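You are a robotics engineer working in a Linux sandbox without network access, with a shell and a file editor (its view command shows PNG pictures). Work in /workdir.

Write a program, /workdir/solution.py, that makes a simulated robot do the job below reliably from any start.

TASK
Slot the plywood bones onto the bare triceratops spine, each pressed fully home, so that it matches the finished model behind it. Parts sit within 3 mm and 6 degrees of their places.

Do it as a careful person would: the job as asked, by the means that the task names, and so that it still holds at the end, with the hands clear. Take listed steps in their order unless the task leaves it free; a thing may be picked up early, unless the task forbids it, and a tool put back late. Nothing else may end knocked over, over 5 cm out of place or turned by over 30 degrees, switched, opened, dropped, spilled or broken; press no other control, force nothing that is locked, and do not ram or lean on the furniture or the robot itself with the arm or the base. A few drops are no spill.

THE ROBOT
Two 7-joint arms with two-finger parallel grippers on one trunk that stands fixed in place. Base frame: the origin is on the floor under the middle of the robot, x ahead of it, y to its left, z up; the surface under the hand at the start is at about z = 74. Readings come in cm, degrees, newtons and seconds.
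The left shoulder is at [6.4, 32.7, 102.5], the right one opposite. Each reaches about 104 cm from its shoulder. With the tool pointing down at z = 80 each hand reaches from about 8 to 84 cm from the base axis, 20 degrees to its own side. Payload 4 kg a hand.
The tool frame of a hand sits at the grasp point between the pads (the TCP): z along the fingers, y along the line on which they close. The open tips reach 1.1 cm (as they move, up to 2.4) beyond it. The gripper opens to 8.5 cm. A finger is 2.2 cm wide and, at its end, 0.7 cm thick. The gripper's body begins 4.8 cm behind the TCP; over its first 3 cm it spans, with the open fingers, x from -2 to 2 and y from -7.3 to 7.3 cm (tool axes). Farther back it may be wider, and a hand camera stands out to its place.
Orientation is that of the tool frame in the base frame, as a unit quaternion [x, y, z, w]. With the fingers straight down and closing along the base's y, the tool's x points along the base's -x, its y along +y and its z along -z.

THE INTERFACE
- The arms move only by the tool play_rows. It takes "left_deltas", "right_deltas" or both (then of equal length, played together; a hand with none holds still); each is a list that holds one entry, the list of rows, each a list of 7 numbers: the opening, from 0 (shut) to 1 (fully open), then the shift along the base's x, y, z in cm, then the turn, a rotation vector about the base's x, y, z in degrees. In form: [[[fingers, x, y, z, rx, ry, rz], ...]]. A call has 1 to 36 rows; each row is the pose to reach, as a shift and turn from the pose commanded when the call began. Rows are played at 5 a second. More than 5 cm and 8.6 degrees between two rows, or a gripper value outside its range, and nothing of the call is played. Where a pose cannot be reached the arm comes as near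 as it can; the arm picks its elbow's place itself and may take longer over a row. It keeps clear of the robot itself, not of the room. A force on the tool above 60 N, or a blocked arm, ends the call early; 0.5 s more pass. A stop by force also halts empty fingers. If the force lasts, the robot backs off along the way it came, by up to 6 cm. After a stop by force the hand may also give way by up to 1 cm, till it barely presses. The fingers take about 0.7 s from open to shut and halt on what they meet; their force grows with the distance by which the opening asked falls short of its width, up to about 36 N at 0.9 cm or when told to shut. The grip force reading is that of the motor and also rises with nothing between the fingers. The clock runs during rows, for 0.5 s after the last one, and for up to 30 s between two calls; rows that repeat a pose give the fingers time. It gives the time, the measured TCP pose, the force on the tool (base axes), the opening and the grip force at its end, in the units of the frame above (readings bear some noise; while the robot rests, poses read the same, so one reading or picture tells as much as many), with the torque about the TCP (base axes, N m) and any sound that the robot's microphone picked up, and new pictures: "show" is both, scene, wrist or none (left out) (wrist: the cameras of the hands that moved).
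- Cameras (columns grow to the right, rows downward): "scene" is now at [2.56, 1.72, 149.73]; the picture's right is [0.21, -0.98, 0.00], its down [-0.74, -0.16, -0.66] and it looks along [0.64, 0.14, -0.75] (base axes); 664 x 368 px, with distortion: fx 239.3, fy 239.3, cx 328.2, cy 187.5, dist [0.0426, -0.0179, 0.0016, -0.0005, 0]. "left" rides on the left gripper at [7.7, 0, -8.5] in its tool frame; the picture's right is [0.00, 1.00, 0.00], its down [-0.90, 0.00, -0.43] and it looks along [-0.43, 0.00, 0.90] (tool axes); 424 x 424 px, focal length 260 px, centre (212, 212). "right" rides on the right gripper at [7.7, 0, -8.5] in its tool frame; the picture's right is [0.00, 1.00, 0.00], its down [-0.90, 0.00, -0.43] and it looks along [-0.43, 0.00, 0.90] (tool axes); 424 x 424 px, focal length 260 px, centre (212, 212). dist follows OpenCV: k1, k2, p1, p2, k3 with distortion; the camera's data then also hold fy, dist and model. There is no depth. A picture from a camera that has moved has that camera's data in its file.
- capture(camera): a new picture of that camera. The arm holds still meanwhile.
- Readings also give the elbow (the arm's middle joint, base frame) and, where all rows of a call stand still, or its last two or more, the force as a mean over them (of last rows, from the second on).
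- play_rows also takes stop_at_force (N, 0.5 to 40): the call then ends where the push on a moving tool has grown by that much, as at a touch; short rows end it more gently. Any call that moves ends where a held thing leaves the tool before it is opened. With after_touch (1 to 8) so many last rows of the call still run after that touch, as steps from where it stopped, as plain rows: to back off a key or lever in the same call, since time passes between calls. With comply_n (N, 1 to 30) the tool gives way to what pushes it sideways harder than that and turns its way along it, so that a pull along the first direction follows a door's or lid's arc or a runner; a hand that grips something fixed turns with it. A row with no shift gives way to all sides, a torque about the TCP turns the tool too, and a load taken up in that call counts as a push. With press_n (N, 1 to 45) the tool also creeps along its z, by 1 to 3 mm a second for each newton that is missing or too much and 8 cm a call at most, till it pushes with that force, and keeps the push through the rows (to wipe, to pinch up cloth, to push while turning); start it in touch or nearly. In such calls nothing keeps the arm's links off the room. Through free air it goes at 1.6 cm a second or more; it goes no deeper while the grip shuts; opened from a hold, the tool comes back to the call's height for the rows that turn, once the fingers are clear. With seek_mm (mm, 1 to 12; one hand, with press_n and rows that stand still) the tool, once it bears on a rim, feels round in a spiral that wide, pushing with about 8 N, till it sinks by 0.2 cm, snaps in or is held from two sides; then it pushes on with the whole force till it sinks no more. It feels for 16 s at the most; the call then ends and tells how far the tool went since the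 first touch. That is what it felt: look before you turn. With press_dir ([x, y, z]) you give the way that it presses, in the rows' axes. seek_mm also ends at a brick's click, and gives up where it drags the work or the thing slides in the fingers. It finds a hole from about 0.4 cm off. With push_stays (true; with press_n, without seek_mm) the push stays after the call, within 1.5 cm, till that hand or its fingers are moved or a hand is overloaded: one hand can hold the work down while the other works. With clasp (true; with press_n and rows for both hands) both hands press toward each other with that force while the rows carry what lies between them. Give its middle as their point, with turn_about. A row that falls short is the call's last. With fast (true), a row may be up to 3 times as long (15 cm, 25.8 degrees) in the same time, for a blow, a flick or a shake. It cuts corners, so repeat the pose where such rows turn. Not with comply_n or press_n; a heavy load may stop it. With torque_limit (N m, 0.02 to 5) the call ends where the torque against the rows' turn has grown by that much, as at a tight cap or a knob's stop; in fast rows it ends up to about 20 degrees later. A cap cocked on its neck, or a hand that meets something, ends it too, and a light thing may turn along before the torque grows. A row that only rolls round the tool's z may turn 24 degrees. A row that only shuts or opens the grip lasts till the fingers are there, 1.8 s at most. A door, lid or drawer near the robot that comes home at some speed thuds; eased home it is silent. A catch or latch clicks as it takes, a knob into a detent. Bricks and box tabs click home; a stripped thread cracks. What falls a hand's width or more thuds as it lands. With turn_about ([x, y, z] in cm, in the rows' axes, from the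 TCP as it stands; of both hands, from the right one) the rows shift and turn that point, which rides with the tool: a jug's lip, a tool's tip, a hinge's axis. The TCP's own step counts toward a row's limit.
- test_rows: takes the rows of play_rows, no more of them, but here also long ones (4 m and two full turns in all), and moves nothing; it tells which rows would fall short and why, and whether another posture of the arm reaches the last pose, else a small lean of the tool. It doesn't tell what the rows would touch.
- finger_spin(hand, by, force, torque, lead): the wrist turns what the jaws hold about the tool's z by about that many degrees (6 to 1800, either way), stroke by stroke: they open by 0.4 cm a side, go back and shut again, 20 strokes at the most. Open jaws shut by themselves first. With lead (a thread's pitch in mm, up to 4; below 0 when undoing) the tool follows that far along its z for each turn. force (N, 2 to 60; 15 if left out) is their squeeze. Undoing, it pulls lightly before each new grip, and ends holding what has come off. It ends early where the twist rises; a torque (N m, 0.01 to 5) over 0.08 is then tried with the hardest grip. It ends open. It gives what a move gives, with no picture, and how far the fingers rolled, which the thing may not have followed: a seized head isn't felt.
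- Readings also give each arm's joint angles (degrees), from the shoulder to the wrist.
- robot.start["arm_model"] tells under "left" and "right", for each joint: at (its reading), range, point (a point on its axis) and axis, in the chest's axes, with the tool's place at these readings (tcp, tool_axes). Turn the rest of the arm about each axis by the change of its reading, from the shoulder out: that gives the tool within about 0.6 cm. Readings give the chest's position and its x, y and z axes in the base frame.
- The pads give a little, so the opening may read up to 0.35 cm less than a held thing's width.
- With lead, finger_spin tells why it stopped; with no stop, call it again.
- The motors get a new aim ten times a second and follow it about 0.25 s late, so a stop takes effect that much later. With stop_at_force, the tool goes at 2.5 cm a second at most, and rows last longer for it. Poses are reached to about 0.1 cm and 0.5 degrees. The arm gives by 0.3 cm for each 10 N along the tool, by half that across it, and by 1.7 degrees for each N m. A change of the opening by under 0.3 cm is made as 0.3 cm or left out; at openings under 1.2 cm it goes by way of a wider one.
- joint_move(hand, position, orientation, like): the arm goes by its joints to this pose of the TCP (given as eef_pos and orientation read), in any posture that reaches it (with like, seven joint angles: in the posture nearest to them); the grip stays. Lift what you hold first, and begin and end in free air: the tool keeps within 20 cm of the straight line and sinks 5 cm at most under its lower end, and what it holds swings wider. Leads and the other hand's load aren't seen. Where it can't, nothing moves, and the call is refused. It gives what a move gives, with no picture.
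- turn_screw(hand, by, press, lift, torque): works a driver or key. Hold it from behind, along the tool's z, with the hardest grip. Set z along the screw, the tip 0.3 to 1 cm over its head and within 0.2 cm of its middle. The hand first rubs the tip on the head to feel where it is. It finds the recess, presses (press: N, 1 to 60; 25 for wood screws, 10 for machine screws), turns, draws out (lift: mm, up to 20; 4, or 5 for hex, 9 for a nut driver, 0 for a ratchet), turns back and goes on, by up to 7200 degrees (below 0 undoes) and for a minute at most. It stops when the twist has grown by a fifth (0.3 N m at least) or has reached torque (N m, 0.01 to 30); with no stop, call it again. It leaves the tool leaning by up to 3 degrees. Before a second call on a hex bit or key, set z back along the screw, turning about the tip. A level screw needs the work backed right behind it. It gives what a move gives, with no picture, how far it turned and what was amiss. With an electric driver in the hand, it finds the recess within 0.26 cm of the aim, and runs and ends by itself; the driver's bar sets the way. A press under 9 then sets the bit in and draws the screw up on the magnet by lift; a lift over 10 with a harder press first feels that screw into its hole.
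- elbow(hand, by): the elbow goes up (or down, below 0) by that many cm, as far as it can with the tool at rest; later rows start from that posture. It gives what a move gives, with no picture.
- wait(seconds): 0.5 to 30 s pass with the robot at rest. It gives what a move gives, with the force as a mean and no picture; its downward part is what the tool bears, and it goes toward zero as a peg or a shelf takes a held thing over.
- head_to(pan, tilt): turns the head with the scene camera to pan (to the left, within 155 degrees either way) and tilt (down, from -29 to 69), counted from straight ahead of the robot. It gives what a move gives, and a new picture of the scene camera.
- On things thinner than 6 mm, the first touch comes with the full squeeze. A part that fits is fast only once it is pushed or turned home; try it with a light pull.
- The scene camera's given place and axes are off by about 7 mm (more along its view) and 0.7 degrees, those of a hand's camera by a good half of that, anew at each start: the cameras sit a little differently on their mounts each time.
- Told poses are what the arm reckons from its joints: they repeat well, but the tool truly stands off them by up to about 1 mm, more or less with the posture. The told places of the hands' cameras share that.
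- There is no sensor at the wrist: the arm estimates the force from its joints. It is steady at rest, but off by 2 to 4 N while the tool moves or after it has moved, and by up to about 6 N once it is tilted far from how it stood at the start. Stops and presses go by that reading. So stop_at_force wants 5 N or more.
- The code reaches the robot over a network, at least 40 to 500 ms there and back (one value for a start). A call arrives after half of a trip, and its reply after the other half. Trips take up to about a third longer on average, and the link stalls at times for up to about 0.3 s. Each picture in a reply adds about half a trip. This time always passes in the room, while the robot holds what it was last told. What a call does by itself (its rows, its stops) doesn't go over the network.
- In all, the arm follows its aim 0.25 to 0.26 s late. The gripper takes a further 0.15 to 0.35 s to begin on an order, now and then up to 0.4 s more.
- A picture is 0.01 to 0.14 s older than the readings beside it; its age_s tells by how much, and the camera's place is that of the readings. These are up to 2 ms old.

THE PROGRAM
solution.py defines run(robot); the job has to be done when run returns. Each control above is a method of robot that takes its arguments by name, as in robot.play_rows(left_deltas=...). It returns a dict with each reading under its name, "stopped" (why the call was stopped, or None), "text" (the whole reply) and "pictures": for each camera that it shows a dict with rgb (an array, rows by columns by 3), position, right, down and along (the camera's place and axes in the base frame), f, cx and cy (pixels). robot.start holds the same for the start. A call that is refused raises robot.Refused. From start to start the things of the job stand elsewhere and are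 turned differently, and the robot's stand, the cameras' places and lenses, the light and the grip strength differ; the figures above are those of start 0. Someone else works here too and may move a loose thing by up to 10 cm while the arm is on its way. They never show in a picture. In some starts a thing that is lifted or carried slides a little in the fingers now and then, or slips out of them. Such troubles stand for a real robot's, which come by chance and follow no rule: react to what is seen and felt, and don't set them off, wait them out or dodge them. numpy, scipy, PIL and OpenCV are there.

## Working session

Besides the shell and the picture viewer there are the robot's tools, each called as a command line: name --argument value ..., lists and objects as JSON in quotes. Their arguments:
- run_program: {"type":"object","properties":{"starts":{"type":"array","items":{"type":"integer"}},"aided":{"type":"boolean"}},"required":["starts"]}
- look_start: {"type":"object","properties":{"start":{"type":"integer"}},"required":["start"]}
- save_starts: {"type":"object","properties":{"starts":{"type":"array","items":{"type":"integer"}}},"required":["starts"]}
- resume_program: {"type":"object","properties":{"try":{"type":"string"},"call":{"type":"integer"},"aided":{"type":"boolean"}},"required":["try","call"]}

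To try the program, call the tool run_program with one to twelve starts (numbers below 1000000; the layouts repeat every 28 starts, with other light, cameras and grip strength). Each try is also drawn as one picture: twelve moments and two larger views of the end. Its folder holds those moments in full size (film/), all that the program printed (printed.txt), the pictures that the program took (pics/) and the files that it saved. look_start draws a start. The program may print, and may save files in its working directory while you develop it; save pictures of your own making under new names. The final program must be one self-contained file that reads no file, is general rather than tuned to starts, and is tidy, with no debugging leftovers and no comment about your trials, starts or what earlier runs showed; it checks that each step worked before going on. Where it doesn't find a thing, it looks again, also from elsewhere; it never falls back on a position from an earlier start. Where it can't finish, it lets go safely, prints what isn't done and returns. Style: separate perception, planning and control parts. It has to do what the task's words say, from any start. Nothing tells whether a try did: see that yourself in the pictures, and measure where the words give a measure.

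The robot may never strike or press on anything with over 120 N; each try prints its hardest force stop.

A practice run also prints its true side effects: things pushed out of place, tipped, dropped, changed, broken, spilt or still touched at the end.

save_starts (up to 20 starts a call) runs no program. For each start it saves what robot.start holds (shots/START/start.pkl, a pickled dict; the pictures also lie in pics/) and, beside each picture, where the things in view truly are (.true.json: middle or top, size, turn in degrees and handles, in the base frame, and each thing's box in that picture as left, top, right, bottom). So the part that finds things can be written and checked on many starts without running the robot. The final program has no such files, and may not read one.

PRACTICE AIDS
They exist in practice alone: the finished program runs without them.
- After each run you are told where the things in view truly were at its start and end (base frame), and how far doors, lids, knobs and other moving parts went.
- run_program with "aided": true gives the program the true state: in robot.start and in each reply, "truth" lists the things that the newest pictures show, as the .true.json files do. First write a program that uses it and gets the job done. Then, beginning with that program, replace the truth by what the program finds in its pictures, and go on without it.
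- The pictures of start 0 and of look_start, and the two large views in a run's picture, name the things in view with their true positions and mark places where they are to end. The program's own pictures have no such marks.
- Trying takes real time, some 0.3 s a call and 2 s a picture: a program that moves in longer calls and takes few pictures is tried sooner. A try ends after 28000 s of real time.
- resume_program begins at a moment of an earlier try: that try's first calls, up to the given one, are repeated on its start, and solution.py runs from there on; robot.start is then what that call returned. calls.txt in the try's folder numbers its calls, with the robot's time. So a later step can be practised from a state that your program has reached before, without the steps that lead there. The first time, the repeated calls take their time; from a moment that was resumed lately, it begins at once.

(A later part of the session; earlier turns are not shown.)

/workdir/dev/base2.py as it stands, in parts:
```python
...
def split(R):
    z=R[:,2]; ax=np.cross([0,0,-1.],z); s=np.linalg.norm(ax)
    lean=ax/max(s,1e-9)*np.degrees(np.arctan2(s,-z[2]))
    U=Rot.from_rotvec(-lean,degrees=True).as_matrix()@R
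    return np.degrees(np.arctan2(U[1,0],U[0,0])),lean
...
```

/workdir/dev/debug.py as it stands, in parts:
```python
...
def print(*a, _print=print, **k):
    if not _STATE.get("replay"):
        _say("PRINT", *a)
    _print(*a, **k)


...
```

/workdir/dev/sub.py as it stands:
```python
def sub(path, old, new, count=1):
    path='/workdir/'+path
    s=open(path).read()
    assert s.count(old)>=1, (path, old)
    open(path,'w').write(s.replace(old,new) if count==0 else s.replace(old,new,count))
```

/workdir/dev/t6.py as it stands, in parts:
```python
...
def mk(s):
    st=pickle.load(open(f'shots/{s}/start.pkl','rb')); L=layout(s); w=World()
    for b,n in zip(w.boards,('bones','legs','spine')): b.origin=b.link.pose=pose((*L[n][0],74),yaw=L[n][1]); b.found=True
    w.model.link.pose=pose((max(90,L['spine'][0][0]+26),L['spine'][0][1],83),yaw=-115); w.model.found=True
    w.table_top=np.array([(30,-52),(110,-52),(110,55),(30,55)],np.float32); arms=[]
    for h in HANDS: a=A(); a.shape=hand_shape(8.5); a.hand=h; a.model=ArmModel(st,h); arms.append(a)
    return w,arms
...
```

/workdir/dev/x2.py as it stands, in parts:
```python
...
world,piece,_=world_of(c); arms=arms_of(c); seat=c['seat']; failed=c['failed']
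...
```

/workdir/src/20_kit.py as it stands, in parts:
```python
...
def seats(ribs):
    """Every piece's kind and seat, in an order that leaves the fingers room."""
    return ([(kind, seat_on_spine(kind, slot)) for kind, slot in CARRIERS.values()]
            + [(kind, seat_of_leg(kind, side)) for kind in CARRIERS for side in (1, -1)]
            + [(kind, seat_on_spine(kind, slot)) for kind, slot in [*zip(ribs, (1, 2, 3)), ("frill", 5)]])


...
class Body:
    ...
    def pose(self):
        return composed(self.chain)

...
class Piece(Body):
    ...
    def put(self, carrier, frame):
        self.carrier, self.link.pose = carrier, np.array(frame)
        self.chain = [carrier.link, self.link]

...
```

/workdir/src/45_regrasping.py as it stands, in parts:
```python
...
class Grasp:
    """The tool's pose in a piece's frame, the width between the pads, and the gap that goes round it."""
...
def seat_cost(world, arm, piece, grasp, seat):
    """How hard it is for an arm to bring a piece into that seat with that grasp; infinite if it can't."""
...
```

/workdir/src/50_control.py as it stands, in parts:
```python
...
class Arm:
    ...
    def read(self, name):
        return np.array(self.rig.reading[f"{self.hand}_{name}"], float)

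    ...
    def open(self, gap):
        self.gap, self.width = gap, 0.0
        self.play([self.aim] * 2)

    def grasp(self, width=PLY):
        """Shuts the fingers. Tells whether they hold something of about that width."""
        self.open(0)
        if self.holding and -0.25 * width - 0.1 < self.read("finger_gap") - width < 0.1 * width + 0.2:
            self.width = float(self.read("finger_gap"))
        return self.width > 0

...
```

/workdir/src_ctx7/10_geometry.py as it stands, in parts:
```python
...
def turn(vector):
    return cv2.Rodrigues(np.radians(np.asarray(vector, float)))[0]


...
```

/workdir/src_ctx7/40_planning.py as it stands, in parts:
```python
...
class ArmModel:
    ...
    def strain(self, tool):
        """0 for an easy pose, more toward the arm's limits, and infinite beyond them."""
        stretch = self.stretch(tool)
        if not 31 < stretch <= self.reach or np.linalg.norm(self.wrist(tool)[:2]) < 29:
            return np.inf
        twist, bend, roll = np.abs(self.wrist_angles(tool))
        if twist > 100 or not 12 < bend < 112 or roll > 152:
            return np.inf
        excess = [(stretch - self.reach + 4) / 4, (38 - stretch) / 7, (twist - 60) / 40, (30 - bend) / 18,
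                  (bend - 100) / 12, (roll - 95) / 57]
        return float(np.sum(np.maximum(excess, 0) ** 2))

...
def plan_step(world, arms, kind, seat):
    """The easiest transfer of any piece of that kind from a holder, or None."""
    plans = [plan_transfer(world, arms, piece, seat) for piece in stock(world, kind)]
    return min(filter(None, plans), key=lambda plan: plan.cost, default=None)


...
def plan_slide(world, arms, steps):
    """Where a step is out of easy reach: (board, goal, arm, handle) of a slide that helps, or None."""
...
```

```bash
cd /workdir && ls dev shots | tr '\n' ' '; echo; grep -l "outlook\|plan_slide" dev/*.py; for f in $(grep -l "plan_slide" dev/*.py | grep -v debug | tail -2); do echo "== $f"; cat $f; done
```

```text
dev: base.py base2.py build.py cases.py d1.py d2.py d3.py debug.py drops.py ex1.py ex2.py ex3.py ex4.py g1.py g2.py g3.py g4.py g5.py g6.py g7.py known.pkl known0.pkl lay.py load.py loose0.py mont.py reach.py replay.py s1.py s2.py show.py sub.py t1.py t10.py t2.py t3.pkl t3.py t4.py t5.py t6.py t7.py t8.py t9.py truth.py u1.py u2.py v1.py v2.py v3.py v4.py v5.py v6.py v7.py v8.py v9.py vis0.py w1.py w2.py w3.py w4.py w5.py w6.py w7.py w8.py w9.py x1.py x2.py x3.py x4.py x5.py x6.py x7.py x8.py  shots: 0 1 10 11 12 13 14 15 16 17 18 19 2 20 21 22 23 24 25 26 27 3 4 5 6 7 8 9 
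dev/debug.py
dev/t10.py
dev/t6.py
dev/t9.py
== dev/t6.py
exec(open('dev/load.py').read())
from truth import layout
class A: pass
def mk(s):
    st=pickle.load(open(f'shots/{s}/start.pkl','rb')); L=layout(s); w=World()
    for b,n in zip(w.boards,('bones','legs','spine')): b.origin=b.link.pose=pose((*L[n][0],74),yaw=L[n][1]); b.found=True
    w.model.link.pose=pose((max(90,L['spine'][0][0]+26),L['spine'][0][1],83),yaw=-115); w.model.found=True
    w.table_top=np.array([(30,-52),(110,-52),(110,55),(30,55)],np.float32); arms=[]
    for h in HANDS: a=A(); a.shape=hand_shape(8.5); a.hand=h; a.model=ArmModel(st,h); arms.append(a)
    return w,arms
def table(w,arms,steps):
    before=[(p,p.carrier,p.link.pose) for p in w.pieces]; out=[]
    for kind,seat in steps:
        T=plan_step(w,arms,kind,seat)
        if not T: out.append('  ---NONE--- '); next(p for p in w.pieces if p.kind==kind and p.carrier is not w.spine).put(w.spine,seat); continue
        out.append(f"{T.arm.hand[0]}{np.degrees(np.arccos(-T.grasp[2,2])):3.0f} {T.cost:3.1f} {pad_area(T.piece.plate,T.grasp):3.1f}|")
        T.piece.put(w.spine,T.seat)
    for p,c,f in before: p.put(c,f)
    return ' '.join(out)
if __name__=='__main__':
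  for s in (list(map(int,sys.argv[1:])) or range(28)):
    w,arms=mk(s); t=time.time(); steps=seats(['middle rib','long rib','short rib'])
    print(f'{s:2d}',table(w,arms,steps),round(time.time()-t,1))
    for i in range(3):
        t=time.time(); sl=plan_slide(w,arms,steps)
        if not sl: break
        b,g,a,h=sl; print('   slide',b.name,g[:2,3]-b.origin[:2,3],round(deviation(b.origin,g)[5]),a.hand,h[:3,3],round(np.degrees(np.arccos(-h[2,2]))),round(time.time()-t,1))
        b.link.pose=g; print('  ',table(w,arms,steps))
== dev/t9.py
exec(open('dev/t6.py').read().split("if __name__")[0])
from multiprocessing import Pool
def one(s):
    w,arms=mk(s); steps=seats(['middle rib','long rib','short rib']); rng=np.random.default_rng(0)
    for i in range(3):
        sl=plan_slide(w,arms,steps)
        if not sl: break
        sl[0].link.pose=sl[1]
    out=f'{s:2d}'
    for kind,seat in steps:
        T=plan_step(w,arms,kind,seat)
        c=seat_cost(w,T.arm,T.piece,Grasp(T.grasp),T.seat)
        bad=sum(seat_cost(w,T.arm,T.piece,Grasp(pose((rng.normal()*.12,0,rng.normal()*.12))@T.grasp),T.seat)==np.inf for _ in range(10))
        out+=f' {c:4.1f}/{bad}'
        T.piece.put(w.spine,T.seat)
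    return out
if __name__=='__main__':
    with Pool(2) as P:
        for o in P.imap(one,range(28)): print(o)
```

```bash
cd /workdir && export OMP_NUM_THREADS=1 OPENBLAS_NUM_THREADS=1 && cat > dev/x9.py <<'E'
exec(open('dev/t6.py').read().split("if __name__")[0])
from multiprocessing import Pool
def one(s):
    w,arms=mk(s); steps=seats(['middle rib','long rib','short rib']); rng=np.random.default_rng(0); sl_=''
    for i in range(3):
        sl=plan_slide(w,arms,steps)
        if not sl: break
        sl[0].link.pose=sl[1]; sl_+=' '+sl[0].name
    out=f'{s:2d}'; tot=0
    for kind,seat in steps:
        T=plan_step(w,arms,kind,seat); S=w.spine.link.pose; bad=0
        for _ in range(12):
            w.spine.link.pose=S@pose((rng.normal()*.15,rng.normal()*.15,0),yaw=rng.normal()*.4)
            bad+=seat_cost(w,T.arm,T.piece,Grasp(pose((rng.normal()*.08,0,rng.normal()*.08))@T.grasp@pose((0,0,0),turn((0,rng.normal()*.7,0)))),T.seat)==np.inf
        w.spine.link.pose=S; tot+=bad
        out+=f' {T.arm.hand[0]}{np.degrees(np.arccos(-T.grasp[2,2])):2.0f} {T.cost:3.1f}/{bad}'
        T.piece.put(w.spine,T.seat)
    return out+sl_,tot
if __name__=='__main__':
    with Pool(2) as P:
        R=P.map(one,range(28),1)
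    for o,t in R:
        if t or 'spine' in o or 'holder' in o: print(o)
    print(sum(t for _,t in R))
E
time python3 dev/x9.py
python3 - <<'E'
exec(open('dev/sub.py').read())
sub('src/40_planning.py','''        """0 for an easy pose, more toward the arm's limits, and infinite beyond them."""''','''        """0 for an easy pose, more toward the arm's limits, much more right at them, and infinite beyond."""''')
sub('src/40_planning.py','''        excess = [(stretch - self.reach + 4) / 4, (38 - stretch) / 7, (twist - 60) / 40, (30 - bend) / 18,
                  (bend - 100) / 12, (roll - 95) / 57]
        return float(np.sum(np.maximum(excess, 0) ** 2))''','''        excess = np.array([(stretch - self.reach + 4) / 4, (38 - stretch) / 7, (twist - 60) / 40, (30 - bend) / 18,
                           (bend - 100) / 12, (roll - 95) / 57])
        return float(np.sum(excess.clip(0) ** 2 + 100 * (excess - 0.82).clip(0) ** 2))''')
E
time python3 dev/x9.py
```

```text
 0 l 0 0.1/0 l 0 -0.0/0 r20 3.0/0 l 5 1.7/0 r 0 0.2/1 r 5 0.2/0 l 0 0.0/0 l 0 -0.0/0 l 0 0.1/0 l 0 -0.0/0 spine
 1 l 0 -0.0/0 l 0 0.1/0 r 0 0.1/0 r 0 0.1/1 r 0 0.2/1 r 0 0.2/0 l 0 0.0/0 l 0 -0.0/0 l 0 0.1/0 r 0 0.0/0
 2 l10 0.4/0 l 0 -0.0/0 r 0 0.1/0 r 5 0.4/0 r 0 0.2/1 r 0 0.2/0 l 5 0.1/0 l 0 -0.0/0 l 0 0.1/0 l 0 -0.0/0
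 3 l 0 -0.0/0 l15 1.0/0 r 0 0.1/0 r 0 0.1/0 r 0 0.2/1 r 0 0.2/0 l 0 0.0/0 l 0 0.0/0 l 5 0.4/0 r10 0.4/0
 4 r 0 -0.0/0 r 0 0.1/0 r 0 0.1/0 r 0 0.1/1 r 0 0.8/1 r 0 0.5/0 l10 0.4/0 l10 0.7/0 r10 0.7/0 r15 1.6/2
 5 l 0 -0.0/0 l 0 -0.0/0 r 0 0.1/0 l 0 0.4/0 r 0 0.2/1 l 0 0.3/0 l 0 0.0/0 l 0 -0.0/0 l 0 0.1/0 l 0 -0.0/0
 6 l 0 -0.0/0 l 0 -0.0/0 r10 1.4/0 r 5 0.6/0 r 0 0.3/1 r 0 0.4/0 l 0 0.0/0 l 0 -0.0/0 l 0 0.1/0 l 0 -0.0/0
 7 l 0 -0.0/0 l 5 0.2/0 r 0 0.1/0 r 0 0.1/1 r 5 1.1/1 r 5 1.4/0 l 0 0.0/0 l 0 0.1/0 l 5 0.2/0 l 5 0.3/0
 8 l 0 -0.0/0 l 0 -0.0/0 r 0 0.1/0 r 0 0.2/0 r 0 0.2/1 r 0 0.2/0 l 0 0.0/0 l 0 -0.0/0 l 0 0.1/0 l 0 -0.0/0
 9 l 0 -0.0/0 l 5 0.4/0 l30 2.5/0 r 5 1.7/7 r 5 0.5/0 r 0 0.4/0 l 0 0.1/0 l 5 0.1/0 l 5 0.2/0 l10 0.4/0 spine
10 l10 0.4/0 l 5 0.2/0 r15 2.7/0 r10 1.8/0 r 0 0.6/1 r 0 0.7/0 l 5 0.4/0 l 5 0.3/0 l 5 0.2/0 l 5 0.1/0 bone holder spine
12 l 0 -0.0/0 l 0 -0.0/0 r 0 0.1/0 r 0 0.1/0 r 0 0.2/1 r 0 0.2/0 l 0 0.0/0 l 0 -0.0/0 l 0 0.1/0 l 0 -0.0/0
13 l 0 -0.0/0 l 5 0.2/0 l15 0.8/0 r 5 0.6/0 r 0 0.2/1 r 0 0.2/0 l 0 0.0/0 l 0 0.1/0 l 5 0.2/0 l 5 0.2/0
14 l 0 0.1/0 l15 0.8/0 l15 0.8/0 r 0 0.3/0 r 5 0.4/0 r 0 0.2/0 l 5 0.1/0 l 5 0.4/0 l10 0.5/0 l20 1.2/0 spine leg holder
15 l 0 -0.0/0 l15 0.9/0 r 0 0.1/0 r 0 0.1/0 r 0 0.2/1 r 0 0.2/0 l 0 0.0/0 l 5 0.1/0 l10 0.5/0 r 5 0.3/0
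16 r15 1.1/0 l 0 -0.0/0 r 0 0.1/0 r 0 0.2/0 r 0 0.3/1 r 0 0.4/0 r25 2.1/0 l10 1.4/0 l 5 0.4/0 l 0 -0.0/0
17 l 0 -0.0/0 l 0 -0.0/0 r 0 0.2/0 r 0 0.2/0 r 0 0.3/1 r 0 0.5/0 l 0 0.0/0 l 0 -0.0/0 l 0 0.1/0 l 0 0.0/0
18 l10 0.6/0 l 5 0.2/0 r 0 0.1/0 r 0 0.1/0 r 0 0.2/1 r 0 0.2/0 l10 0.4/0 l10 0.3/0 l 5 0.3/0 r 0 -0.0/0
19 l10 0.4/0 l10 0.4/0 r20 3.0/0 r10 1.8/7 r 0 0.2/1 r 0 0.2/0 l10 0.4/0 l10 0.4/0 l10 0.4/0 l 5 0.3/0
20 l 0 -0.0/0 l 5 0.2/0 r20 3.1/0 r10 1.0/0 r 0 0.2/1 r 0 0.2/0 l 0 0.1/0 l 5 0.1/0 l 5 0.2/0 l 5 0.3/0
21 l15 1.1/0 l 0 -0.0/0 r 0 0.1/0 r 0 0.1/0 r 0 0.3/1 r 0 0.5/0 l10 0.4/0 l 5 0.7/0 l 0 0.1/0 l 0 -0.0/0
22 l 0 -0.0/0 l 0 -0.0/0 r10 0.8/0 r 5 0.5/0 r 0 0.2/1 r 0 0.2/0 l 0 0.0/0 l 0 -0.0/0 l 0 0.1/0 l 0 -0.0/0
23 l 5 0.1/0 l 5 0.2/0 r 0 0.1/0 r 0 0.4/1 r 5 1.3/1 r10 2.9/1 l 5 0.1/0 l10 0.7/0 l 5 0.2/0 l 5 0.1/0 spine
24 l 0 0.4/0 l 0 -0.0/0 r 0 0.1/0 r 0 0.1/0 r 0 0.2/1 r 0 0.2/0 l 0 0.0/0 l 0 -0.0/0 l 0 0.1/0 l 0 -0.0/0 spine
25 l 0 -0.0/0 l 0 -0.0/0 r 0 0.1/0 r 0 0.1/0 r 0 0.2/1 r 0 0.2/0 l 0 0.0/0 l 0 -0.0/0 l 0 0.1/0 l 0 -0.0/0
26 l10 0.4/0 l 0 -0.0/0 r15 2.6/0 r15 2.8/1 r 0 0.3/1 r 0 0.4/0 l 5 0.3/0 l 5 0.1/0 l 0 0.1/0 l 0 -0.0/0 spine
27 l 0 0.1/0 l 5 0.2/0 r 0 0.1/0 r 0 0.1/1 r10 2.3/0 r10 2.5/0 l 0 0.0/0 l 0 0.0/0 l 5 0.2/0 l10 0.3/0 spine
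47
 0 l 0 0.1/0 l 0 -0.0/0 r20 3.0/0 l 5 1.9/0 r 0 0.2/1 r 5 0.2/0 l 0 0.0/0 l 0 -0.0/0 l 0 0.1/0 l 0 -0.0/0 spine
 1 l 0 -0.0/0 l 0 0.1/0 r 0 0.1/0 r 0 0.1/1 r 0 0.2/1 r 0 0.2/0 l 0 0.0/0 l 0 -0.0/0 l 0 0.1/0 r 0 0.0/0
 2 l10 0.4/0 l 0 -0.0/0 r 0 0.1/0 r 5 0.4/0 r 0 0.2/1 r 0 0.2/0 l 5 0.1/0 l 0 -0.0/0 l 0 0.1/0 l 0 -0.0/0
 3 l 0 -0.0/0 l15 1.0/0 r 0 0.1/0 r 0 0.1/0 r 0 0.2/1 r 0 0.2/0 l 0 0.0/0 l 0 0.0/0 l 5 0.4/0 r10 0.4/0
 4 r 0 -0.0/0 r 0 0.1/0 r 0 0.1/0 r 0 0.1/1 r 0 0.8/1 r 0 0.5/0 l10 0.4/0 l10 0.7/0 r10 0.7/0 l25 2.6/0
 5 l 0 -0.0/0 l 0 -0.0/0 r 0 0.1/0 l 0 0.4/0 r 0 0.2/1 l 0 0.3/0 l 0 0.0/0 l 0 -0.0/0 l 0 0.1/0 l 0 -0.0/0
 6 l 0 -0.0/0 l 0 -0.0/0 r10 1.4/0 r 5 0.6/0 r 0 0.3/1 r 0 0.4/0 l 0 0.0/0 l 0 -0.0/0 l 0 0.1/0 l 0 -0.0/0
 7 l 0 -0.0/0 l 5 0.2/0 r 0 0.1/0 r 0 0.1/1 r 5 1.1/1 r 5 1.4/0 l 0 0.0/0 l 0 0.1/0 l 5 0.2/0 l 5 0.3/0
 8 l 0 -0.0/0 l 0 -0.0/0 r 0 0.1/0 r 0 0.2/0 r 0 0.2/1 r 0 0.2/0 l 0 0.0/0 l 0 -0.0/0 l 0 0.1/0 l 0 -0.0/0
 9 l 0 -0.0/0 l 5 0.4/0 l30 2.5/0 r10 1.9/0 r 5 0.5/0 r 0 0.4/0 l 0 0.1/0 l 5 0.1/0 l 5 0.2/0 l10 0.4/0 spine
10 l10 0.4/0 l 5 0.2/0 r15 2.7/0 r10 1.8/0 r 0 0.6/1 r 0 0.7/0 l 5 0.4/0 l 5 0.3/0 l 5 0.2/0 l 5 0.1/0 bone holder spine
12 l 0 -0.0/0 l 0 -0.0/0 r 0 0.1/0 r 0 0.1/0 r 0 0.2/1 r 0 0.2/0 l 0 0.0/0 l 0 -0.0/0 l 0 0.1/0 l 0 -0.0/0
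13 l 0 -0.0/0 l 5 0.2/0 l15 0.8/0 r 5 0.6/0 r 0 0.2/1 r 0 0.2/0 l 0 0.0/0 l 0 0.1/0 l 5 0.2/0 l 5 0.2/0
14 l 0 0.1/0 l15 0.8/0 l15 0.8/0 r 0 0.3/0 r 5 0.4/0 r 0 0.2/0 l 5 0.1/0 l 5 0.4/0 l10 0.5/0 l20 1.2/0 spine leg holder
15 l 0 -0.0/0 l15 0.9/0 r 0 0.1/0 r 0 0.1/0 r 0 0.2/1 r 0 0.2/0 l 0 0.0/0 l 5 0.1/0 l10 0.5/0 r 5 0.3/0
16 r15 1.1/0 l 0 -0.0/0 r 0 0.1/0 r 0 0.2/0 r 0 0.3/1 r 0 0.4/0 r25 2.1/0 l15 1.4/0 l 5 0.4/0 l 0 -0.0/0
17 l 0 -0.0/0 l 0 -0.0/0 r 0 0.2/0 r 0 0.2/0 r 0 0.3/1 r 0 0.5/0 l 0 0.0/0 l 0 -0.0/0 l 0 0.1/0 l 0 0.0/0
18 l10 0.6/0 l 5 0.2/0 r 0 0.1/0 r 0 0.1/0 r 0 0.2/1 r 0 0.2/0 l10 0.4/0 l10 0.3/0 l 5 0.3/0 r 0 -0.0/0
19 l10 0.4/0 l10 0.4/0 r20 3.0/0 r15 2.0/0 r 0 0.2/1 r 0 0.2/0 l10 0.4/0 l10 0.4/0 l10 0.4/0 l 5 0.3/0
20 l 0 -0.0/0 l 5 0.2/0 r20 3.1/0 r10 1.0/0 r 0 0.2/1 r 0 0.2/0 l 0 0.1/0 l 5 0.1/0 l 5 0.2/0 l 5 0.3/0
21 l15 1.1/0 l 0 -0.0/0 r 0 0.1/0 r 0 0.1/0 r 0 0.3/1 r 0 0.5/0 l10 0.4/0 l 5 0.7/0 l 0 0.1/0 l 0 -0.0/0
22 l 0 -0.0/0 l 0 -0.0/0 r10 0.8/0 r 5 0.5/0 r 0 0.2/1 r 0 0.2/0 l 0 0.0/0 l 0 -0.0/0 l 0 0.1/0 l 0 -0.0/0
23 l 5 0.1/0 l 5 0.2/0 r 0 0.1/0 r 0 0.4/1 r 5 1.3/1 r10 2.9/1 l 5 0.1/0 l10 0.7/0 l 5 0.2/0 l 5 0.1/0 spine
24 l 0 0.4/0 l 0 -0.0/0 r 0 0.1/0 r 0 0.1/0 r 0 0.2/1 r 0 0.2/0 l 0 0.0/0 l 0 -0.0/0 l 0 0.1/0 l 0 -0.0/0 spine
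25 l 0 -0.0/0 l 0 -0.0/0 r 0 0.1/0 r 0 0.1/0 r 0 0.2/1 r 0 0.2/0 l 0 0.0/0 l 0 -0.0/0 l 0 0.1/0 l 0 -0.0/0
26 l10 0.4/0 l 0 -0.0/0 r15 2.6/0 r15 2.9/1 r 0 0.3/1 r 0 0.4/0 l 5 0.3/0 l 5 0.1/0 l 0 0.1/0 l 0 -0.0/0 spine
27 l 0 0.1/0 l 5 0.2/0 r 0 0.1/0 r 0 0.1/1 r10 2.3/0 r10 2.5/0 l 0 0.0/0 l 0 0.0/0 l 5 0.2/0 l10 0.3/0 spine
31
real	1m28.895s
user	2m39.220s
sys	0m1.051s

real	1m29.862s
user	2m49.869s
sys	0m0.920s
```

```bash
cd /workdir && grep -h "PRINT" runs/01[1-4]*/trace.txt | sed 's/PRINT [^:]*: //' | grep -v "^PRINT done" | sort | uniq -c | sort -rn; python3 dev/build.py final; cat src/00_head.py src/10_geometry.py src/25_hand.py
```

```text
     73 the piece slipped out of the left hand
     64 it lay where it could not be gripped
     42 the piece slipped out of the right hand
     23 it met something on its way down
     17 not found: leg holder
     13 the grasp does not suit its seat
      9 it is lost
      8 the left arm did not get to its goal
      7 the fingers did not find it in its holder
      6 it is not seen to be home
      6 it has not snapped home
      6 a foreleg is not on the spine.
      5 it lies where the fingers cannot get at it
      5 it could not be picked up
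      4 it does not go into its slot
      2 not found: spine
      1 it is not to be seen how it lies in the hand
      1 it cannot be seated the way it is held
      1 a shoulder bone is not on the spine.
      1 a hind leg is not on the spine.
      1 a frill is not on the spine.
2649 lines
"""Slots the plywood bones of a triceratops kit onto its spine, as the finished model shows them.

Lengths are in cm, angles in degrees and forces in newtons. Poses are 4 x 4 matrices.
"""
import copy
import functools
import itertools
import operator

import cv2
import numpy as np
from scipy.ndimage import gaussian_filter, map_coordinates
from scipy.spatial import ConvexHull, cKDTree
from scipy.spatial.transform import Rotation

HANDS = ("left", "right")
UP = np.array([0.0, 0.0, 1.0])
by_first = operator.itemgetter(0)


class Trouble(Exception):
    """Something did not work; it may on another attempt."""


class Stuck(Trouble):
    """Something did not work, and another attempt would not help for now."""
# ======================================================================================
# Geometry
# ======================================================================================

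def pose(position=(0, 0, 0), axes=None, yaw=0.0):
    result = np.eye(4)
    result[:3, :3] = turn(UP * yaw) if axes is None else axes
    result[:3, 3] = position
    return result


def turn(vector):
    return cv2.Rodrigues(np.radians(np.asarray(vector, float)))[0]


def turn_vector(axes):
    return Rotation.from_matrix(axes).as_rotvec(degrees=True)


def inverse(frame):
    return pose(-frame[:3, :3].T @ frame[:3, 3], frame[:3, :3].T)


def transform(frame, points):
    return np.asarray(points, float) @ frame[:3, :3].T + frame[:3, 3]


def shifted(frame, shift):
    return pose(frame[:3, 3] + shift, frame[:3, :3])


def turned_about(frame, vector, pivot):
    axes = turn(vector)
    return pose(pivot - axes @ pivot, axes) @ frame


def deviation(a, b):
    """Shift and rotation vector that lead from pose a to pose b, in the axes of a."""
    step = inverse(a) @ b
    return np.r_[step[:3, 3], turn_vector(step[:3, :3])]


def separation(a, b):
    """Distance and angle between two poses."""
    step = deviation(a, b)
    return np.linalg.norm(step[:3]), np.linalg.norm(step[3:])


def unit(vector):
    return vector / max(np.linalg.norm(vector), 1e-9)


def wrapped(angle):
    return (angle + 180) % 360 - 180


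def bearing(vector):
    return np.degrees(np.arctan2(vector[1], vector[0]))


class Link:
    """One pose in a chain of poses; a fit may adjust it."""

    def __init__(self, value=None):
        self.pose = np.eye(4) if value is None else np.array(value, float)


def composed(chain):
    result = np.eye(4)
    for link in chain:
        result = result @ link.pose
    return result


DOT_SPACING = 0.15


class Plate:
    """An outline in the x-z plane with a thickness along y."""

    def __init__(self, outline, thickness, colour, rim="rim"):
        corners = np.array(outline, float)
        following = np.roll(corners, -1, 0)
        if np.sum(corners[:, 0] * following[:, 1] - corners[:, 1] * following[:, 0]) < 0:
            corners = corners[::-1]
        self.outline, self.thickness, self.colour, self.rim = corners, thickness, colour, rim
        sides = np.roll(corners, -1, 0) - corners
        lengths = np.linalg.norm(sides, axis=1)
        count = len(corners)
        first, second = np.arange(count), (np.arange(count) + 1) % count
        self.points = np.vstack([np.insert(corners, 1, y, 1) for y in (-thickness / 2, thickness / 2)])
        self.quads = np.c_[first, second, second + count, first + count]
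        self.normals = np.vstack([np.c_[sides[:, 1], 0 * lengths, -sides[:, 0]] / lengths[:, None],
                                  [0, -1, 0], [0, 1, 0]])
        self.anchors = np.r_[first, 0, count]
        self.low, self.high = self.points.min(0), self.points.max(0)
        self.middle = (self.low + self.high) / 2
        spacing = 0.25 if thickness < 1 else 0.7
        self.border = np.vstack([np.linspace(a, a + side, int(length / spacing) + 1, endpoint=False)
                                 for a, side, length in zip(corners, sides, lengths)])
        levels = np.linspace(-thickness / 2, thickness / 2, int(thickness / spacing) + 2)
        face = self.inner_points(2 * spacing)
        self.cloud = np.vstack([np.insert(self.border, 1, y, 1) for y in levels]
                               + [np.insert(face, 1, y, 1) for y in levels[[0, -1]]])

    def dots(self):
        """A fine grid over the plate's middle plane."""
        return np.insert(np.array([p for p in self.grid(DOT_SPACING) if self.depth(p) > 0]), 1, 0, 1)

    def depth_map(self):
        xs, zs = (np.arange(self.low[i] - 1, self.high[i] + 1, 0.1) for i in (0, 2))
        return np.array([[self.depth((x, z)) for z in zs] for x in xs])

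    def distances(self, points):
        """How far points lie outside the plate; exact within a centimetre of it."""
        cells = np.round((points[..., ::2] - self.low[::2] + 1) / 0.1).astype(int).clip(0, np.array(self.depth_map.shape) - 1)
        return np.maximum(-self.depth_map[cells[..., 0], cells[..., 1]], np.abs(points[..., 1]) - self.thickness / 2)

    def depth(self, point):
        """How far a point (x, z) lies inside the outline."""
        return cv2.pointPolygonTest(self.outline.astype(np.float32), (float(point[0]), float(point[1])), True)

    def grid(self, spacing, margin=0.0):
        xs, zs = (np.arange(self.low[i] - margin + spacing / 2, self.high[i] + margin, spacing) for i in (0, 2))
        return np.array(list(itertools.product(xs, zs))).reshape(-1, 2)

    def inner_points(self, spacing):
        return np.array([p for p in self.grid(spacing) if self.depth(p) > 0.1]).reshape(-1, 2)


def block(length, width, height, colour):
    return Plate([(-length / 2, 0), (length / 2, 0), (length / 2, height), (-length / 2, height)],
                 width, colour, colour)


def mirrored(half):
    """A whole outline from the half that runs from the middle line back to it."""
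    return half + [(-x, z) for x, z in half[-2:0:-1]]
# ======================================================================================
# The hand's shape
# ======================================================================================

FULL_GAP = 8.5
CAMERA_PLACE = np.array([7.68, 0, -8.45])
CAMERA_AXES = turn((0, -25.47, 0)) @ turn((0, 0, 90))
CAMERA = pose(CAMERA_PLACE, CAMERA_AXES)


def tip_reach(gap):
    """How far the fingertips stand out beyond the TCP."""
    return np.sqrt(5.715 ** 2 - (gap / 2 - 0.49) ** 2) - 3.27


class HandShape:
    """The gripper at some opening, as prisms along the tool's x."""

    def __init__(self, gap):
        pad, tip = gap / 2, tip_reach(gap)
        knuckle = np.interp(gap, (0, FULL_GAP), (6.1, 6.9)), np.interp(gap, (0, FULL_GAP), (-6.3, -8.9))

        def box(y0, y1, z0, z1):
            return [(y0, z0), (y1, z0), (y1, z1), (y0, z1)]

        finger = [(1.1, box(pad, pad + 0.7, tip - 3.8, tip)),
                  (1.0, box(pad + 0.1, pad + 1.3, tip - 4.4, tip - 0.6)),
                  (1.4, [(pad + 0.1, tip - 5.2), (pad + 3.1, tip - 5.8), (pad + 2.9, tip - 4.5), (pad + 0.1, tip - 3.8)]),
                  (1.4, [(pad + 1.5, tip - 5.6), (knuckle[0] - 1.2, knuckle[1] - 1.2), knuckle, (pad + 3.0, tip - 4.6)]),
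                  (1.9, [(0.6, -8.0), (2.0, -8.0), (pad + 1.5, tip - 5.3), (pad + 0.1, tip - 5.3)])]
        prisms = [(-w, w, [(side * y, z) for y, z in corners][::side]) for w, corners in finger for side in (1, -1)]
        prisms += [(-2.0, 2.0, box(-knuckle[0], knuckle[0], -9.5, knuckle[1])), (-2.0, 2.0, box(-3.2, 3.2, -9, -5.7))]
        self.seen_by_own_camera = len(prisms)
        prisms += [(-3.8, 3.8, box(-4.3, 4.3, -14, -7.8)), (-4.6, 4.6, box(-4.6, 4.6, -31, -14)),
                   (-5.4, 10.2, box(-2.3, 2.3, -12.2, -7.4)), (0, 8.2, box(-5, 5, -17.5, -12.5))]
        self.corners = np.array([[(x, y, z) for x in (x0, x1) for y, z in profile] for x0, x1, profile in prisms])
        profiles = self.corners[:, :4]
        sides = np.cross(np.roll(profiles, -1, 1) - profiles, (1, 0, 0))
        ends = np.broadcast_to([(-1.0, 0, 0), (1.0, 0, 0)], (len(prisms), 2, 3))
        self.normals = np.concatenate([sides / np.linalg.norm(sides, axis=2, keepdims=True), ends], 1)
        self.offsets = (self.normals * self.corners[:, [0, 1, 2, 3, 0, 4]]).sum(2)

    def cloud(self):
        """Points along the edges."""
        pairs = [pair for i in range(4) for pair in ((i, (i + 1) % 4), (i + 4, (i + 1) % 4 + 4), (i, i + 4))]
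        return np.vstack([np.linspace(a, b, int(np.linalg.norm(b - a) / (0.5 - 0.08 * min(a[2], b[2], 0))) + 2)
                          for corners in self.corners for a, b in corners[pairs]])

    def clearance(self, tool, points):
        """The least distance from the hand at this pose to the points."""
        local = transform(inverse(tool), points).reshape(-1, 3)
        local = local[(local[:, 2] < 6) & (np.abs(local[:, 1]) < 11) & (np.abs(local[:, 0] - 2.5) < 11)]
        if not len(local):
            return 3.0
        beyond = (local @ self.normals.reshape(-1, 3).T).reshape(len(local), -1, 6) - self.offsets
        return min(beyond.max(2).min(), 3.0)

    def lowest(self, tool):
        return transform(tool, self.corners)[..., 2].min()


def hand_shape(gap):
    return HAND_SHAPES(round(max(float(gap), PLY), 1))


HAND_SHAPES = functools.cache(HandShape)
```

```bash
cd /workdir && sed -n 1,286p src/30_perception.py
```

```text
# ======================================================================================
# Perception: draw the kit as it is believed to stand and compare that with pictures
# ======================================================================================

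FINE = 3
FACES = 5
TOP_FACE, FLAT_FACE = 2, 4
WIDE_STEPS = (12, 9, 6, 4, 3, 2, 2)
NARROW_STEPS = (4, 3, 2, 2)
# Each colour as (log red/green, log blue/green), counted from the colour of the table.
TINTS = {"grey": (0, 0), "wood": (0.23, -0.35), "rim": (0.35, -0.45), "brown": (0.4, -0.45), "pale": (0.04, -0.19),
         "yellow": (0.22, -1.0), "orange": (0.5, -0.72), "green": (-0.38, -0.6), "blue": (-0.52, 0.44)}


def camera_pose(picture):
    axes = np.array([picture["right"], picture["down"], picture["along"]]).T
    return pose(picture["position"], Rotation.from_matrix(axes).as_matrix())


class View:
    """A picture, the camera that took it, and a mask of the pixels that count.

    The camera's pose is the told one, then the error of its mount, then this view's own error.
    """

    def __init__(self, picture, mount):
        self.focal = float(picture["f"])
        self.centre = np.array([picture["cx"], picture["cy"]]) - 0.5
        rgb = np.asarray(picture["rgb"])
        if picture.get("dist") is not None:
            lens = np.array([[self.focal, 0, self.centre[0]], [0, picture.get("fy", self.focal), self.centre[1]],
                             [0, 0, 1]])
            plain = lens.copy()
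            plain[1, 1] = self.focal
            rgb = cv2.undistort(rgb, lens, np.asarray(picture["dist"], float), None, plain)
        self.rgb = rgb.astype(np.float32)
        self.slack = Link()
        self.chain = [Link(camera_pose(picture)), mount, self.slack]
        self.mask = np.zeros(rgb.shape[:2], np.uint8)
        self.mask[4:-4, 4:-4] = 1

    @property
    def pose(self):
        return composed(self.chain)

    def project(self, points):
        seen = transform(inverse(self.pose), points)
        return seen[..., :2] / np.maximum(seen[..., 2:], 1e-3) * self.focal + self.centre

    def sample(self, image, points):
        at = self.project(points).clip(-1e4, 1e4).astype(np.float32)
        return cv2.remap(image, at[..., 0], at[..., 1], cv2.INTER_LINEAR)

    def shows(self, point):
        at = self.project(point)
        return bool(np.all((at > 15) & (at < np.array(self.mask.shape[::-1]) - 15))
                    and self.around(point, 3).mask.mean() > 0.3)

    def hide(self, solids, margin):
        """Masks convex solids, each given by its corners."""
        covered = np.zeros_like(self.mask)
        for corners in solids:
            if transform(inverse(self.pose), corners)[:, 2].min() > 0.5:
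                cv2.fillConvexPoly(covered, cv2.convexHull(self.project(corners).astype(np.int32)), 1)
        self.mask[cv2.dilate(covered, np.ones((2 * margin + 1,) * 2, np.uint8)) > 0] = 0

    def around(self, point, radius):
        """The part of the view that shows a ball."""
        part, middle = copy.copy(self), self.project(point)
        reach = radius * self.focal / np.linalg.norm(point - self.pose[:3, 3]) + 12
        size = np.array(self.mask.shape[::-1])
        (x0, y0), (x1, y1) = np.clip(middle - reach, 0, size - 20).astype(int), np.clip(middle + reach, 20, size).astype(int)
        part.rgb, part.centre = self.rgb[y0:y1, x0:x1].copy(), self.centre - (x0, y0)
        part.mask = np.pad(self.mask[y0 + 4:y1 - 4, x0 + 4:x1 - 4], 4)
        return part

    def shade(self):
        """Each pixel as (log red/green, log blue/green, log brightness), counted from the table's."""
        logs = np.log(cv2.GaussianBlur(self.rgb, (0, 0), 0.8) + 3)
        shade = np.dstack([logs[..., [0, 2]] - logs[..., [1]], logs[..., 1]])
        area = np.stack(np.broadcast_arrays(np.arange(38.0, 88)[:, None], np.arange(-50.0, 50), TABLE_HEIGHT), -1)
        table = self.sample(shade, area)[self.sample(self.mask.astype(np.float32), area) > 0.99]
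        if len(table) < 30:
            table = shade.reshape(-1, 3)
        warmth = table[:, 0] - table[:, 1]
        return shade - np.median(table[warmth <= np.quantile(warmth, 0.5)], 0)

    def likeness(self, colour):
        """How much each pixel looks like that colour: 1 or -1, and 0 where masked."""
        aim, tint = np.array(TINTS[colour], np.float32), self.shade[..., :2]
        strength = np.clip(tint @ aim / max(aim @ aim, 1e-6), 0.65, 1.4)
        miss = np.linalg.norm(tint - strength[..., None] * aim, axis=2) / (0.09 + 0.09 * np.linalg.norm(aim))
        alike = 1 / (1 + miss ** 4)
        if colour == "pale":
            alike *= np.clip(self.shade[..., 2] / 0.2 + 0.5, 0, 1)
        return ((2 * alike - 1) * self.mask).astype(np.float32)


def render(view, bodies):
    """Which face of which body shows at each fine pixel (0 for none), and 1 / its depth."""
    size = np.array(view.rgb.shape[1::-1]) * FINE
    nearness, labels = np.zeros(size[::-1], np.float32), np.zeros(size[::-1], np.uint8)
    focal, centre, to_camera = view.focal * FINE, (view.centre + 0.5) * FINE - 0.5, inverse(view.pose)
    for index, body in enumerate(bodies):
        plate, frame = body.plate, to_camera @ body.pose
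        points = transform(frame, plate.points)
        if points[:, 2].min() < 1:
            continue
        pixels = points[:, :2] / points[:, 2:] * focal + centre
        low = np.maximum(np.floor(pixels.min(0)), 0).astype(int)
        high = np.minimum(np.ceil(pixels.max(0)) + 1, size).astype(int)
        if (high <= low).any():
            continue
        count, normals = len(plate.quads), plate.normals @ frame[:3, :3].T
        offsets = (normals * points[plate.anchors]).sum(1)
        faces = np.full((high - low)[::-1], count + 2, np.uint8)
        corners = np.round((pixels - low) * 16).astype(np.int32)
        for face in np.argsort(-np.linalg.norm(points[plate.quads].mean(1), axis=1)):
            if offsets[face] < 0:
                cv2.fillConvexPoly(faces, corners[plate.quads[face]], int(face), 8, 4)
        for side in (0, 1):
            if offsets[count + side] < 0:
                cv2.fillPoly(faces, [corners[side * count:(side + 1) * count]], count + side, 8, 4)

        def per_face(values, dtype=np.float32):
            return cv2.LUT(faces, np.resize(np.append(values, 0), 256).astype(dtype))

        planes, near = normals / np.minimum(offsets, -1e-3)[:, None], 1 / points[:, 2]
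        x, y = (((np.arange(low[i], high[i]) - centre[i]) / focal).astype(np.float32) for i in (0, 1))
        here = np.clip(per_face(planes[:, 0]) * x + per_face(planes[:, 1]) * y[:, None] + per_face(planes[:, 2]),
                       per_face(np.r_[near[plate.quads].min(1), [near.min()] * 2]),
                       per_face(np.r_[near[plate.quads].max(1), [near.max()] * 2]))
        kinds = np.r_[np.arange(count) * (plate.colour == "wood"), FLAT_FACE, FLAT_FACE]
        window = np.s_[low[1]:high[1], low[0]:high[0]]
        in_front = here > nearness[window]
        np.copyto(nearness[window], here, where=in_front)
        np.copyto(labels[window], per_face(kinds + 1 + FACES * index, np.uint8), where=in_front)
    return labels, nearness


def paint(view, bodies, labels, span):
    """The rendered faces in the colours that the picture has there.

    While the poses are rough, narrow faces take their colour from the boards' tops instead.
    """
    height, width = view.mask.shape
    painted = np.zeros_like(view.rgb)
    tops = [FACES * index + 1 + TOP_FACE for index, body in enumerate(bodies) if body.plate.colour == "wood"]
    on_top = np.isin(labels[1::FINE, 1::FINE], tops) & (view.mask > 0)
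    wood = np.median(view.rgb[on_top], 0) if on_top.sum() > 50 else np.array([200.0, 150.0, 90.0])
    for label in np.flatnonzero(np.bincount(labels[::FINE, ::FINE].ravel())):
        area = cv2.compare(labels, int(label), cv2.CMP_EQ)
        x, y, w, h = cv2.boundingRect(area)
        x0, y0 = max(x // FINE - 3, 0), max(y // FINE - 3, 0)
        x1, y1 = min((x + w) // FINE + 4, width), min((y + h) // FINE + 4, height)
        cover = cv2.resize(area[y0 * FINE:y1 * FINE, x0 * FINE:x1 * FINE], (x1 - x0, y1 - y0),
                           interpolation=cv2.INTER_AREA)
        cover = cv2.GaussianBlur(cover.astype(np.float32) / 255, (0, 0), 0.7)[..., None]
        window = np.s_[y0:y1, x0:x1]
        is_board = label and bodies[(label - 1) // FACES].plate.colour == "wood"
        if span > 20 and is_board and label not in tops:
            colour = wood * 0.75
        elif span > 20 and not is_board and label % FACES:
            colour = wood * (0.6, 0.48, 0.45)
        else:
            weight = cover ** 8 * view.mask[window][..., None] + 1e-9
            weighted = view.rgb[window] * weight
            mean = weighted.sum((0, 1)) / weight.sum()
            colour = (cv2.blur(weighted, (span, span)) + 0.02 * mean) / (cv2.blur(weight, (span, span)) + 0.02)[..., None]
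        painted[window] += cover * colour
    return painted


class Edges:
    """Points on the edges of one body, and where one view shows each along its normal."""

    def __init__(self, view, body, points, normals, aims, weights):
        self.view, self.body, self.normals, self.aims, self.weights = view, body, normals, aims, weights
        self.points = transform(inverse(body.pose), points)

    def misses(self):
        return (self.view.project(transform(self.body.pose, self.points)) * self.normals).sum(1) - self.aims

    def agreement(self):
        return self.weights * np.exp(-(self.misses() / 0.9) ** 2)

    def gradients(self, columns):
        """How the misses change with the links that have a place among the columns."""
        points, camera = transform(self.body.pose, self.points), self.view.pose
        seen = transform(inverse(camera), points)
        slope = np.c_[self.normals, -(self.normals * seen[:, :2] / seen[:, 2:]).sum(1)] * self.view.focal / seen[:, 2:]
        slope = slope @ camera[:3, :3].T
        result = np.zeros((len(points), len(columns), 6))
        for sign, chain in ((1, self.body.chain), (-1, self.view.chain)):
            for depth, link in enumerate(chain):
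                if link in columns:
                    frame = composed(chain[:depth + 1])
                    twist = np.radians(np.cross(points - frame[:3, 3], slope))
                    result[:, columns[link]] += sign * np.c_[slope @ frame[:3, :3], twist @ frame[:3, :3]]
        return result.reshape(len(points), -1)


def match(view, bodies, reach):
    """Looks for each drawn edge in the picture, up to that many pixels to either side."""
    labels, nearness = render(view, bodies)
    drawn = paint(view, bodies, labels, 6 * reach + 1)
    coarse, square = labels[1::FINE, 1::FINE], np.ones((3, 3), np.uint8)
    gx, gy = (cv2.Sobel(drawn, cv2.CV_32F, *order) / 8 for order in ((1, 0), (0, 1)))
    xx, xy, yy = (gx * gx).sum(2), (gx * gy).sum(2), (gy * gy).sum(2)
    steepness = np.sqrt(xx + yy)
    ys, xs = np.nonzero((cv2.dilate(coarse, square) != cv2.erode(coarse, square)) & (view.mask > 0) & (steepness > 3))
    if len(xs) < 10:
        return []
    angle = 0.5 * np.arctan2(2 * xy[ys, xs], (xx - yy)[ys, xs])
    pixels, normals = np.c_[xs, ys], np.c_[np.cos(angle), np.sin(angle)]

    def across(image, offsets):
        at = (pixels[:, None] + normals[:, None] * np.asarray(offsets)[:, None]).astype(np.float32)
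        return cv2.remap(image, at[..., 0], at[..., 1], cv2.INTER_LINEAR, borderMode=cv2.BORDER_REPLICATE)

    before, at_edge, after = across(steepness, (-1, 0, 1)).T
    crest = (at_edge >= before) & (at_edge > after)
    if not crest.any():
        return []
    pixels, normals = pixels[crest], normals[crest]
    stride, half = max(0.5, reach / 6), 5
    steps = round(reach / stride)
    soft = [cv2.GaussianBlur(image, (0, 0), stride) if stride > 0.5 else image for image in (drawn, view.rgb)]
    wanted = across(soft[0], np.arange(-half, half + 1) * stride)
    wanted -= wanted.mean(1, keepdims=True)
    seen = across(soft[1], np.arange(-half - steps, half + steps + 1) * stride)
    seen = np.lib.stride_tricks.sliding_window_view(seen, 2 * half + 1, axis=1)
    seen = seen - seen.mean(-1, keepdims=True)
    wanted_power, seen_power = (wanted ** 2).sum((1, 2))[:, None] + 1, (seen ** 2).sum((2, 3)) + 1
    gain = np.clip(np.sqrt(seen_power / wanted_power), 0.6, 1.7)
    scores = 2 * np.einsum("nsck,nkc->ns", seen, wanted) / (seen_power / gain + wanted_power * gain)
    rows, best = np.arange(len(scores)), scores.argmax(1)
    within = (best > 0) & (best < 2 * steps)
    best = best.clip(1, 2 * steps - 1)
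    left, peak, right = (scores[rows, best + i] for i in (-1, 0, 1))
    shifts = stride * (best - steps + np.clip(0.5 * (right - left) / np.maximum(2 * peak - left - right, 1e-6), -0.5, 0.5))
    power = np.minimum(wanted_power[:, 0], seen_power[rows, best])
    weights = within * np.clip((peak - 0.7) / 0.25, 0, 1) * power / (power + 2000)

    around = np.array(list(itertools.product(range(-4, 5, 2), repeat=2)))
    fine = (pixels[:, None] * FINE + 1 + around).clip(0, np.array(labels.shape[::-1]) - 1)
    nearest = fine[rows, nearness[fine[..., 1], fine[..., 0]].argmax(1)]
    owners = (labels[nearest[:, 1], nearest[:, 0]].astype(int) - 1) // FACES
    depths = 1 / np.maximum(nearness[nearest[:, 1], nearest[:, 0]], 1e-3)
    points = transform(view.pose, np.c_[(pixels - view.centre) / view.focal, np.ones(len(rows))] * depths[:, None])
    aims = (pixels * normals).sum(1) + shifts
    return [Edges(view, body, *(values[owners == index] for values in (points, normals, aims, weights)))
            for index, body in enumerate(bodies) if (owners == index).any()]


def fit(scenes, freedom, reaches):
    """Adjusts links so that the bodies of each (view, bodies) lie on their edges in the picture.

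    freedom gives for each link how far it may be off: three shifts and three turns.
    """
    columns = {link: index for index, link in enumerate(freedom)}
    before = [link.pose.copy() for link in freedom]
    firmness = 1 / np.concatenate([np.maximum(spread, 1e-3) for spread in freedom.values()]) ** 2
    found = []
    for reach in reaches:
        found = [edges for view, bodies in scenes for edges in match(view, bodies, reach)]
        for _ in range(4):
            normal = np.diag(firmness)
            pull = np.concatenate([deviation(old, link.pose) for old, link in zip(before, freedom)]) * firmness
            for edges in found:
                misses, gradients = edges.misses(), edges.gradients(columns)
                weights = 0.1 * edges.weights / (1 + (misses / (0.25 * reach)) ** 2) ** 2
                normal += gradients.T @ (gradients * weights[:, None])
                pull += gradients.T @ (weights * misses)
            for link, step in zip(freedom, -np.linalg.solve(normal, pull).reshape(-1, 6)):
                link.pose = link.pose @ pose(step[:3], turn(step[3:]))
    return found


def support(found, bodies, view=None):
    """The share of these bodies' edges that the pictures bear out."""
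    values = [edges.agreement() for edges in found if edges.body in bodies and view in (None, edges.view)]
    return sum(value.sum() for value in values) / (sum(len(value) for value in values) + 15)
```

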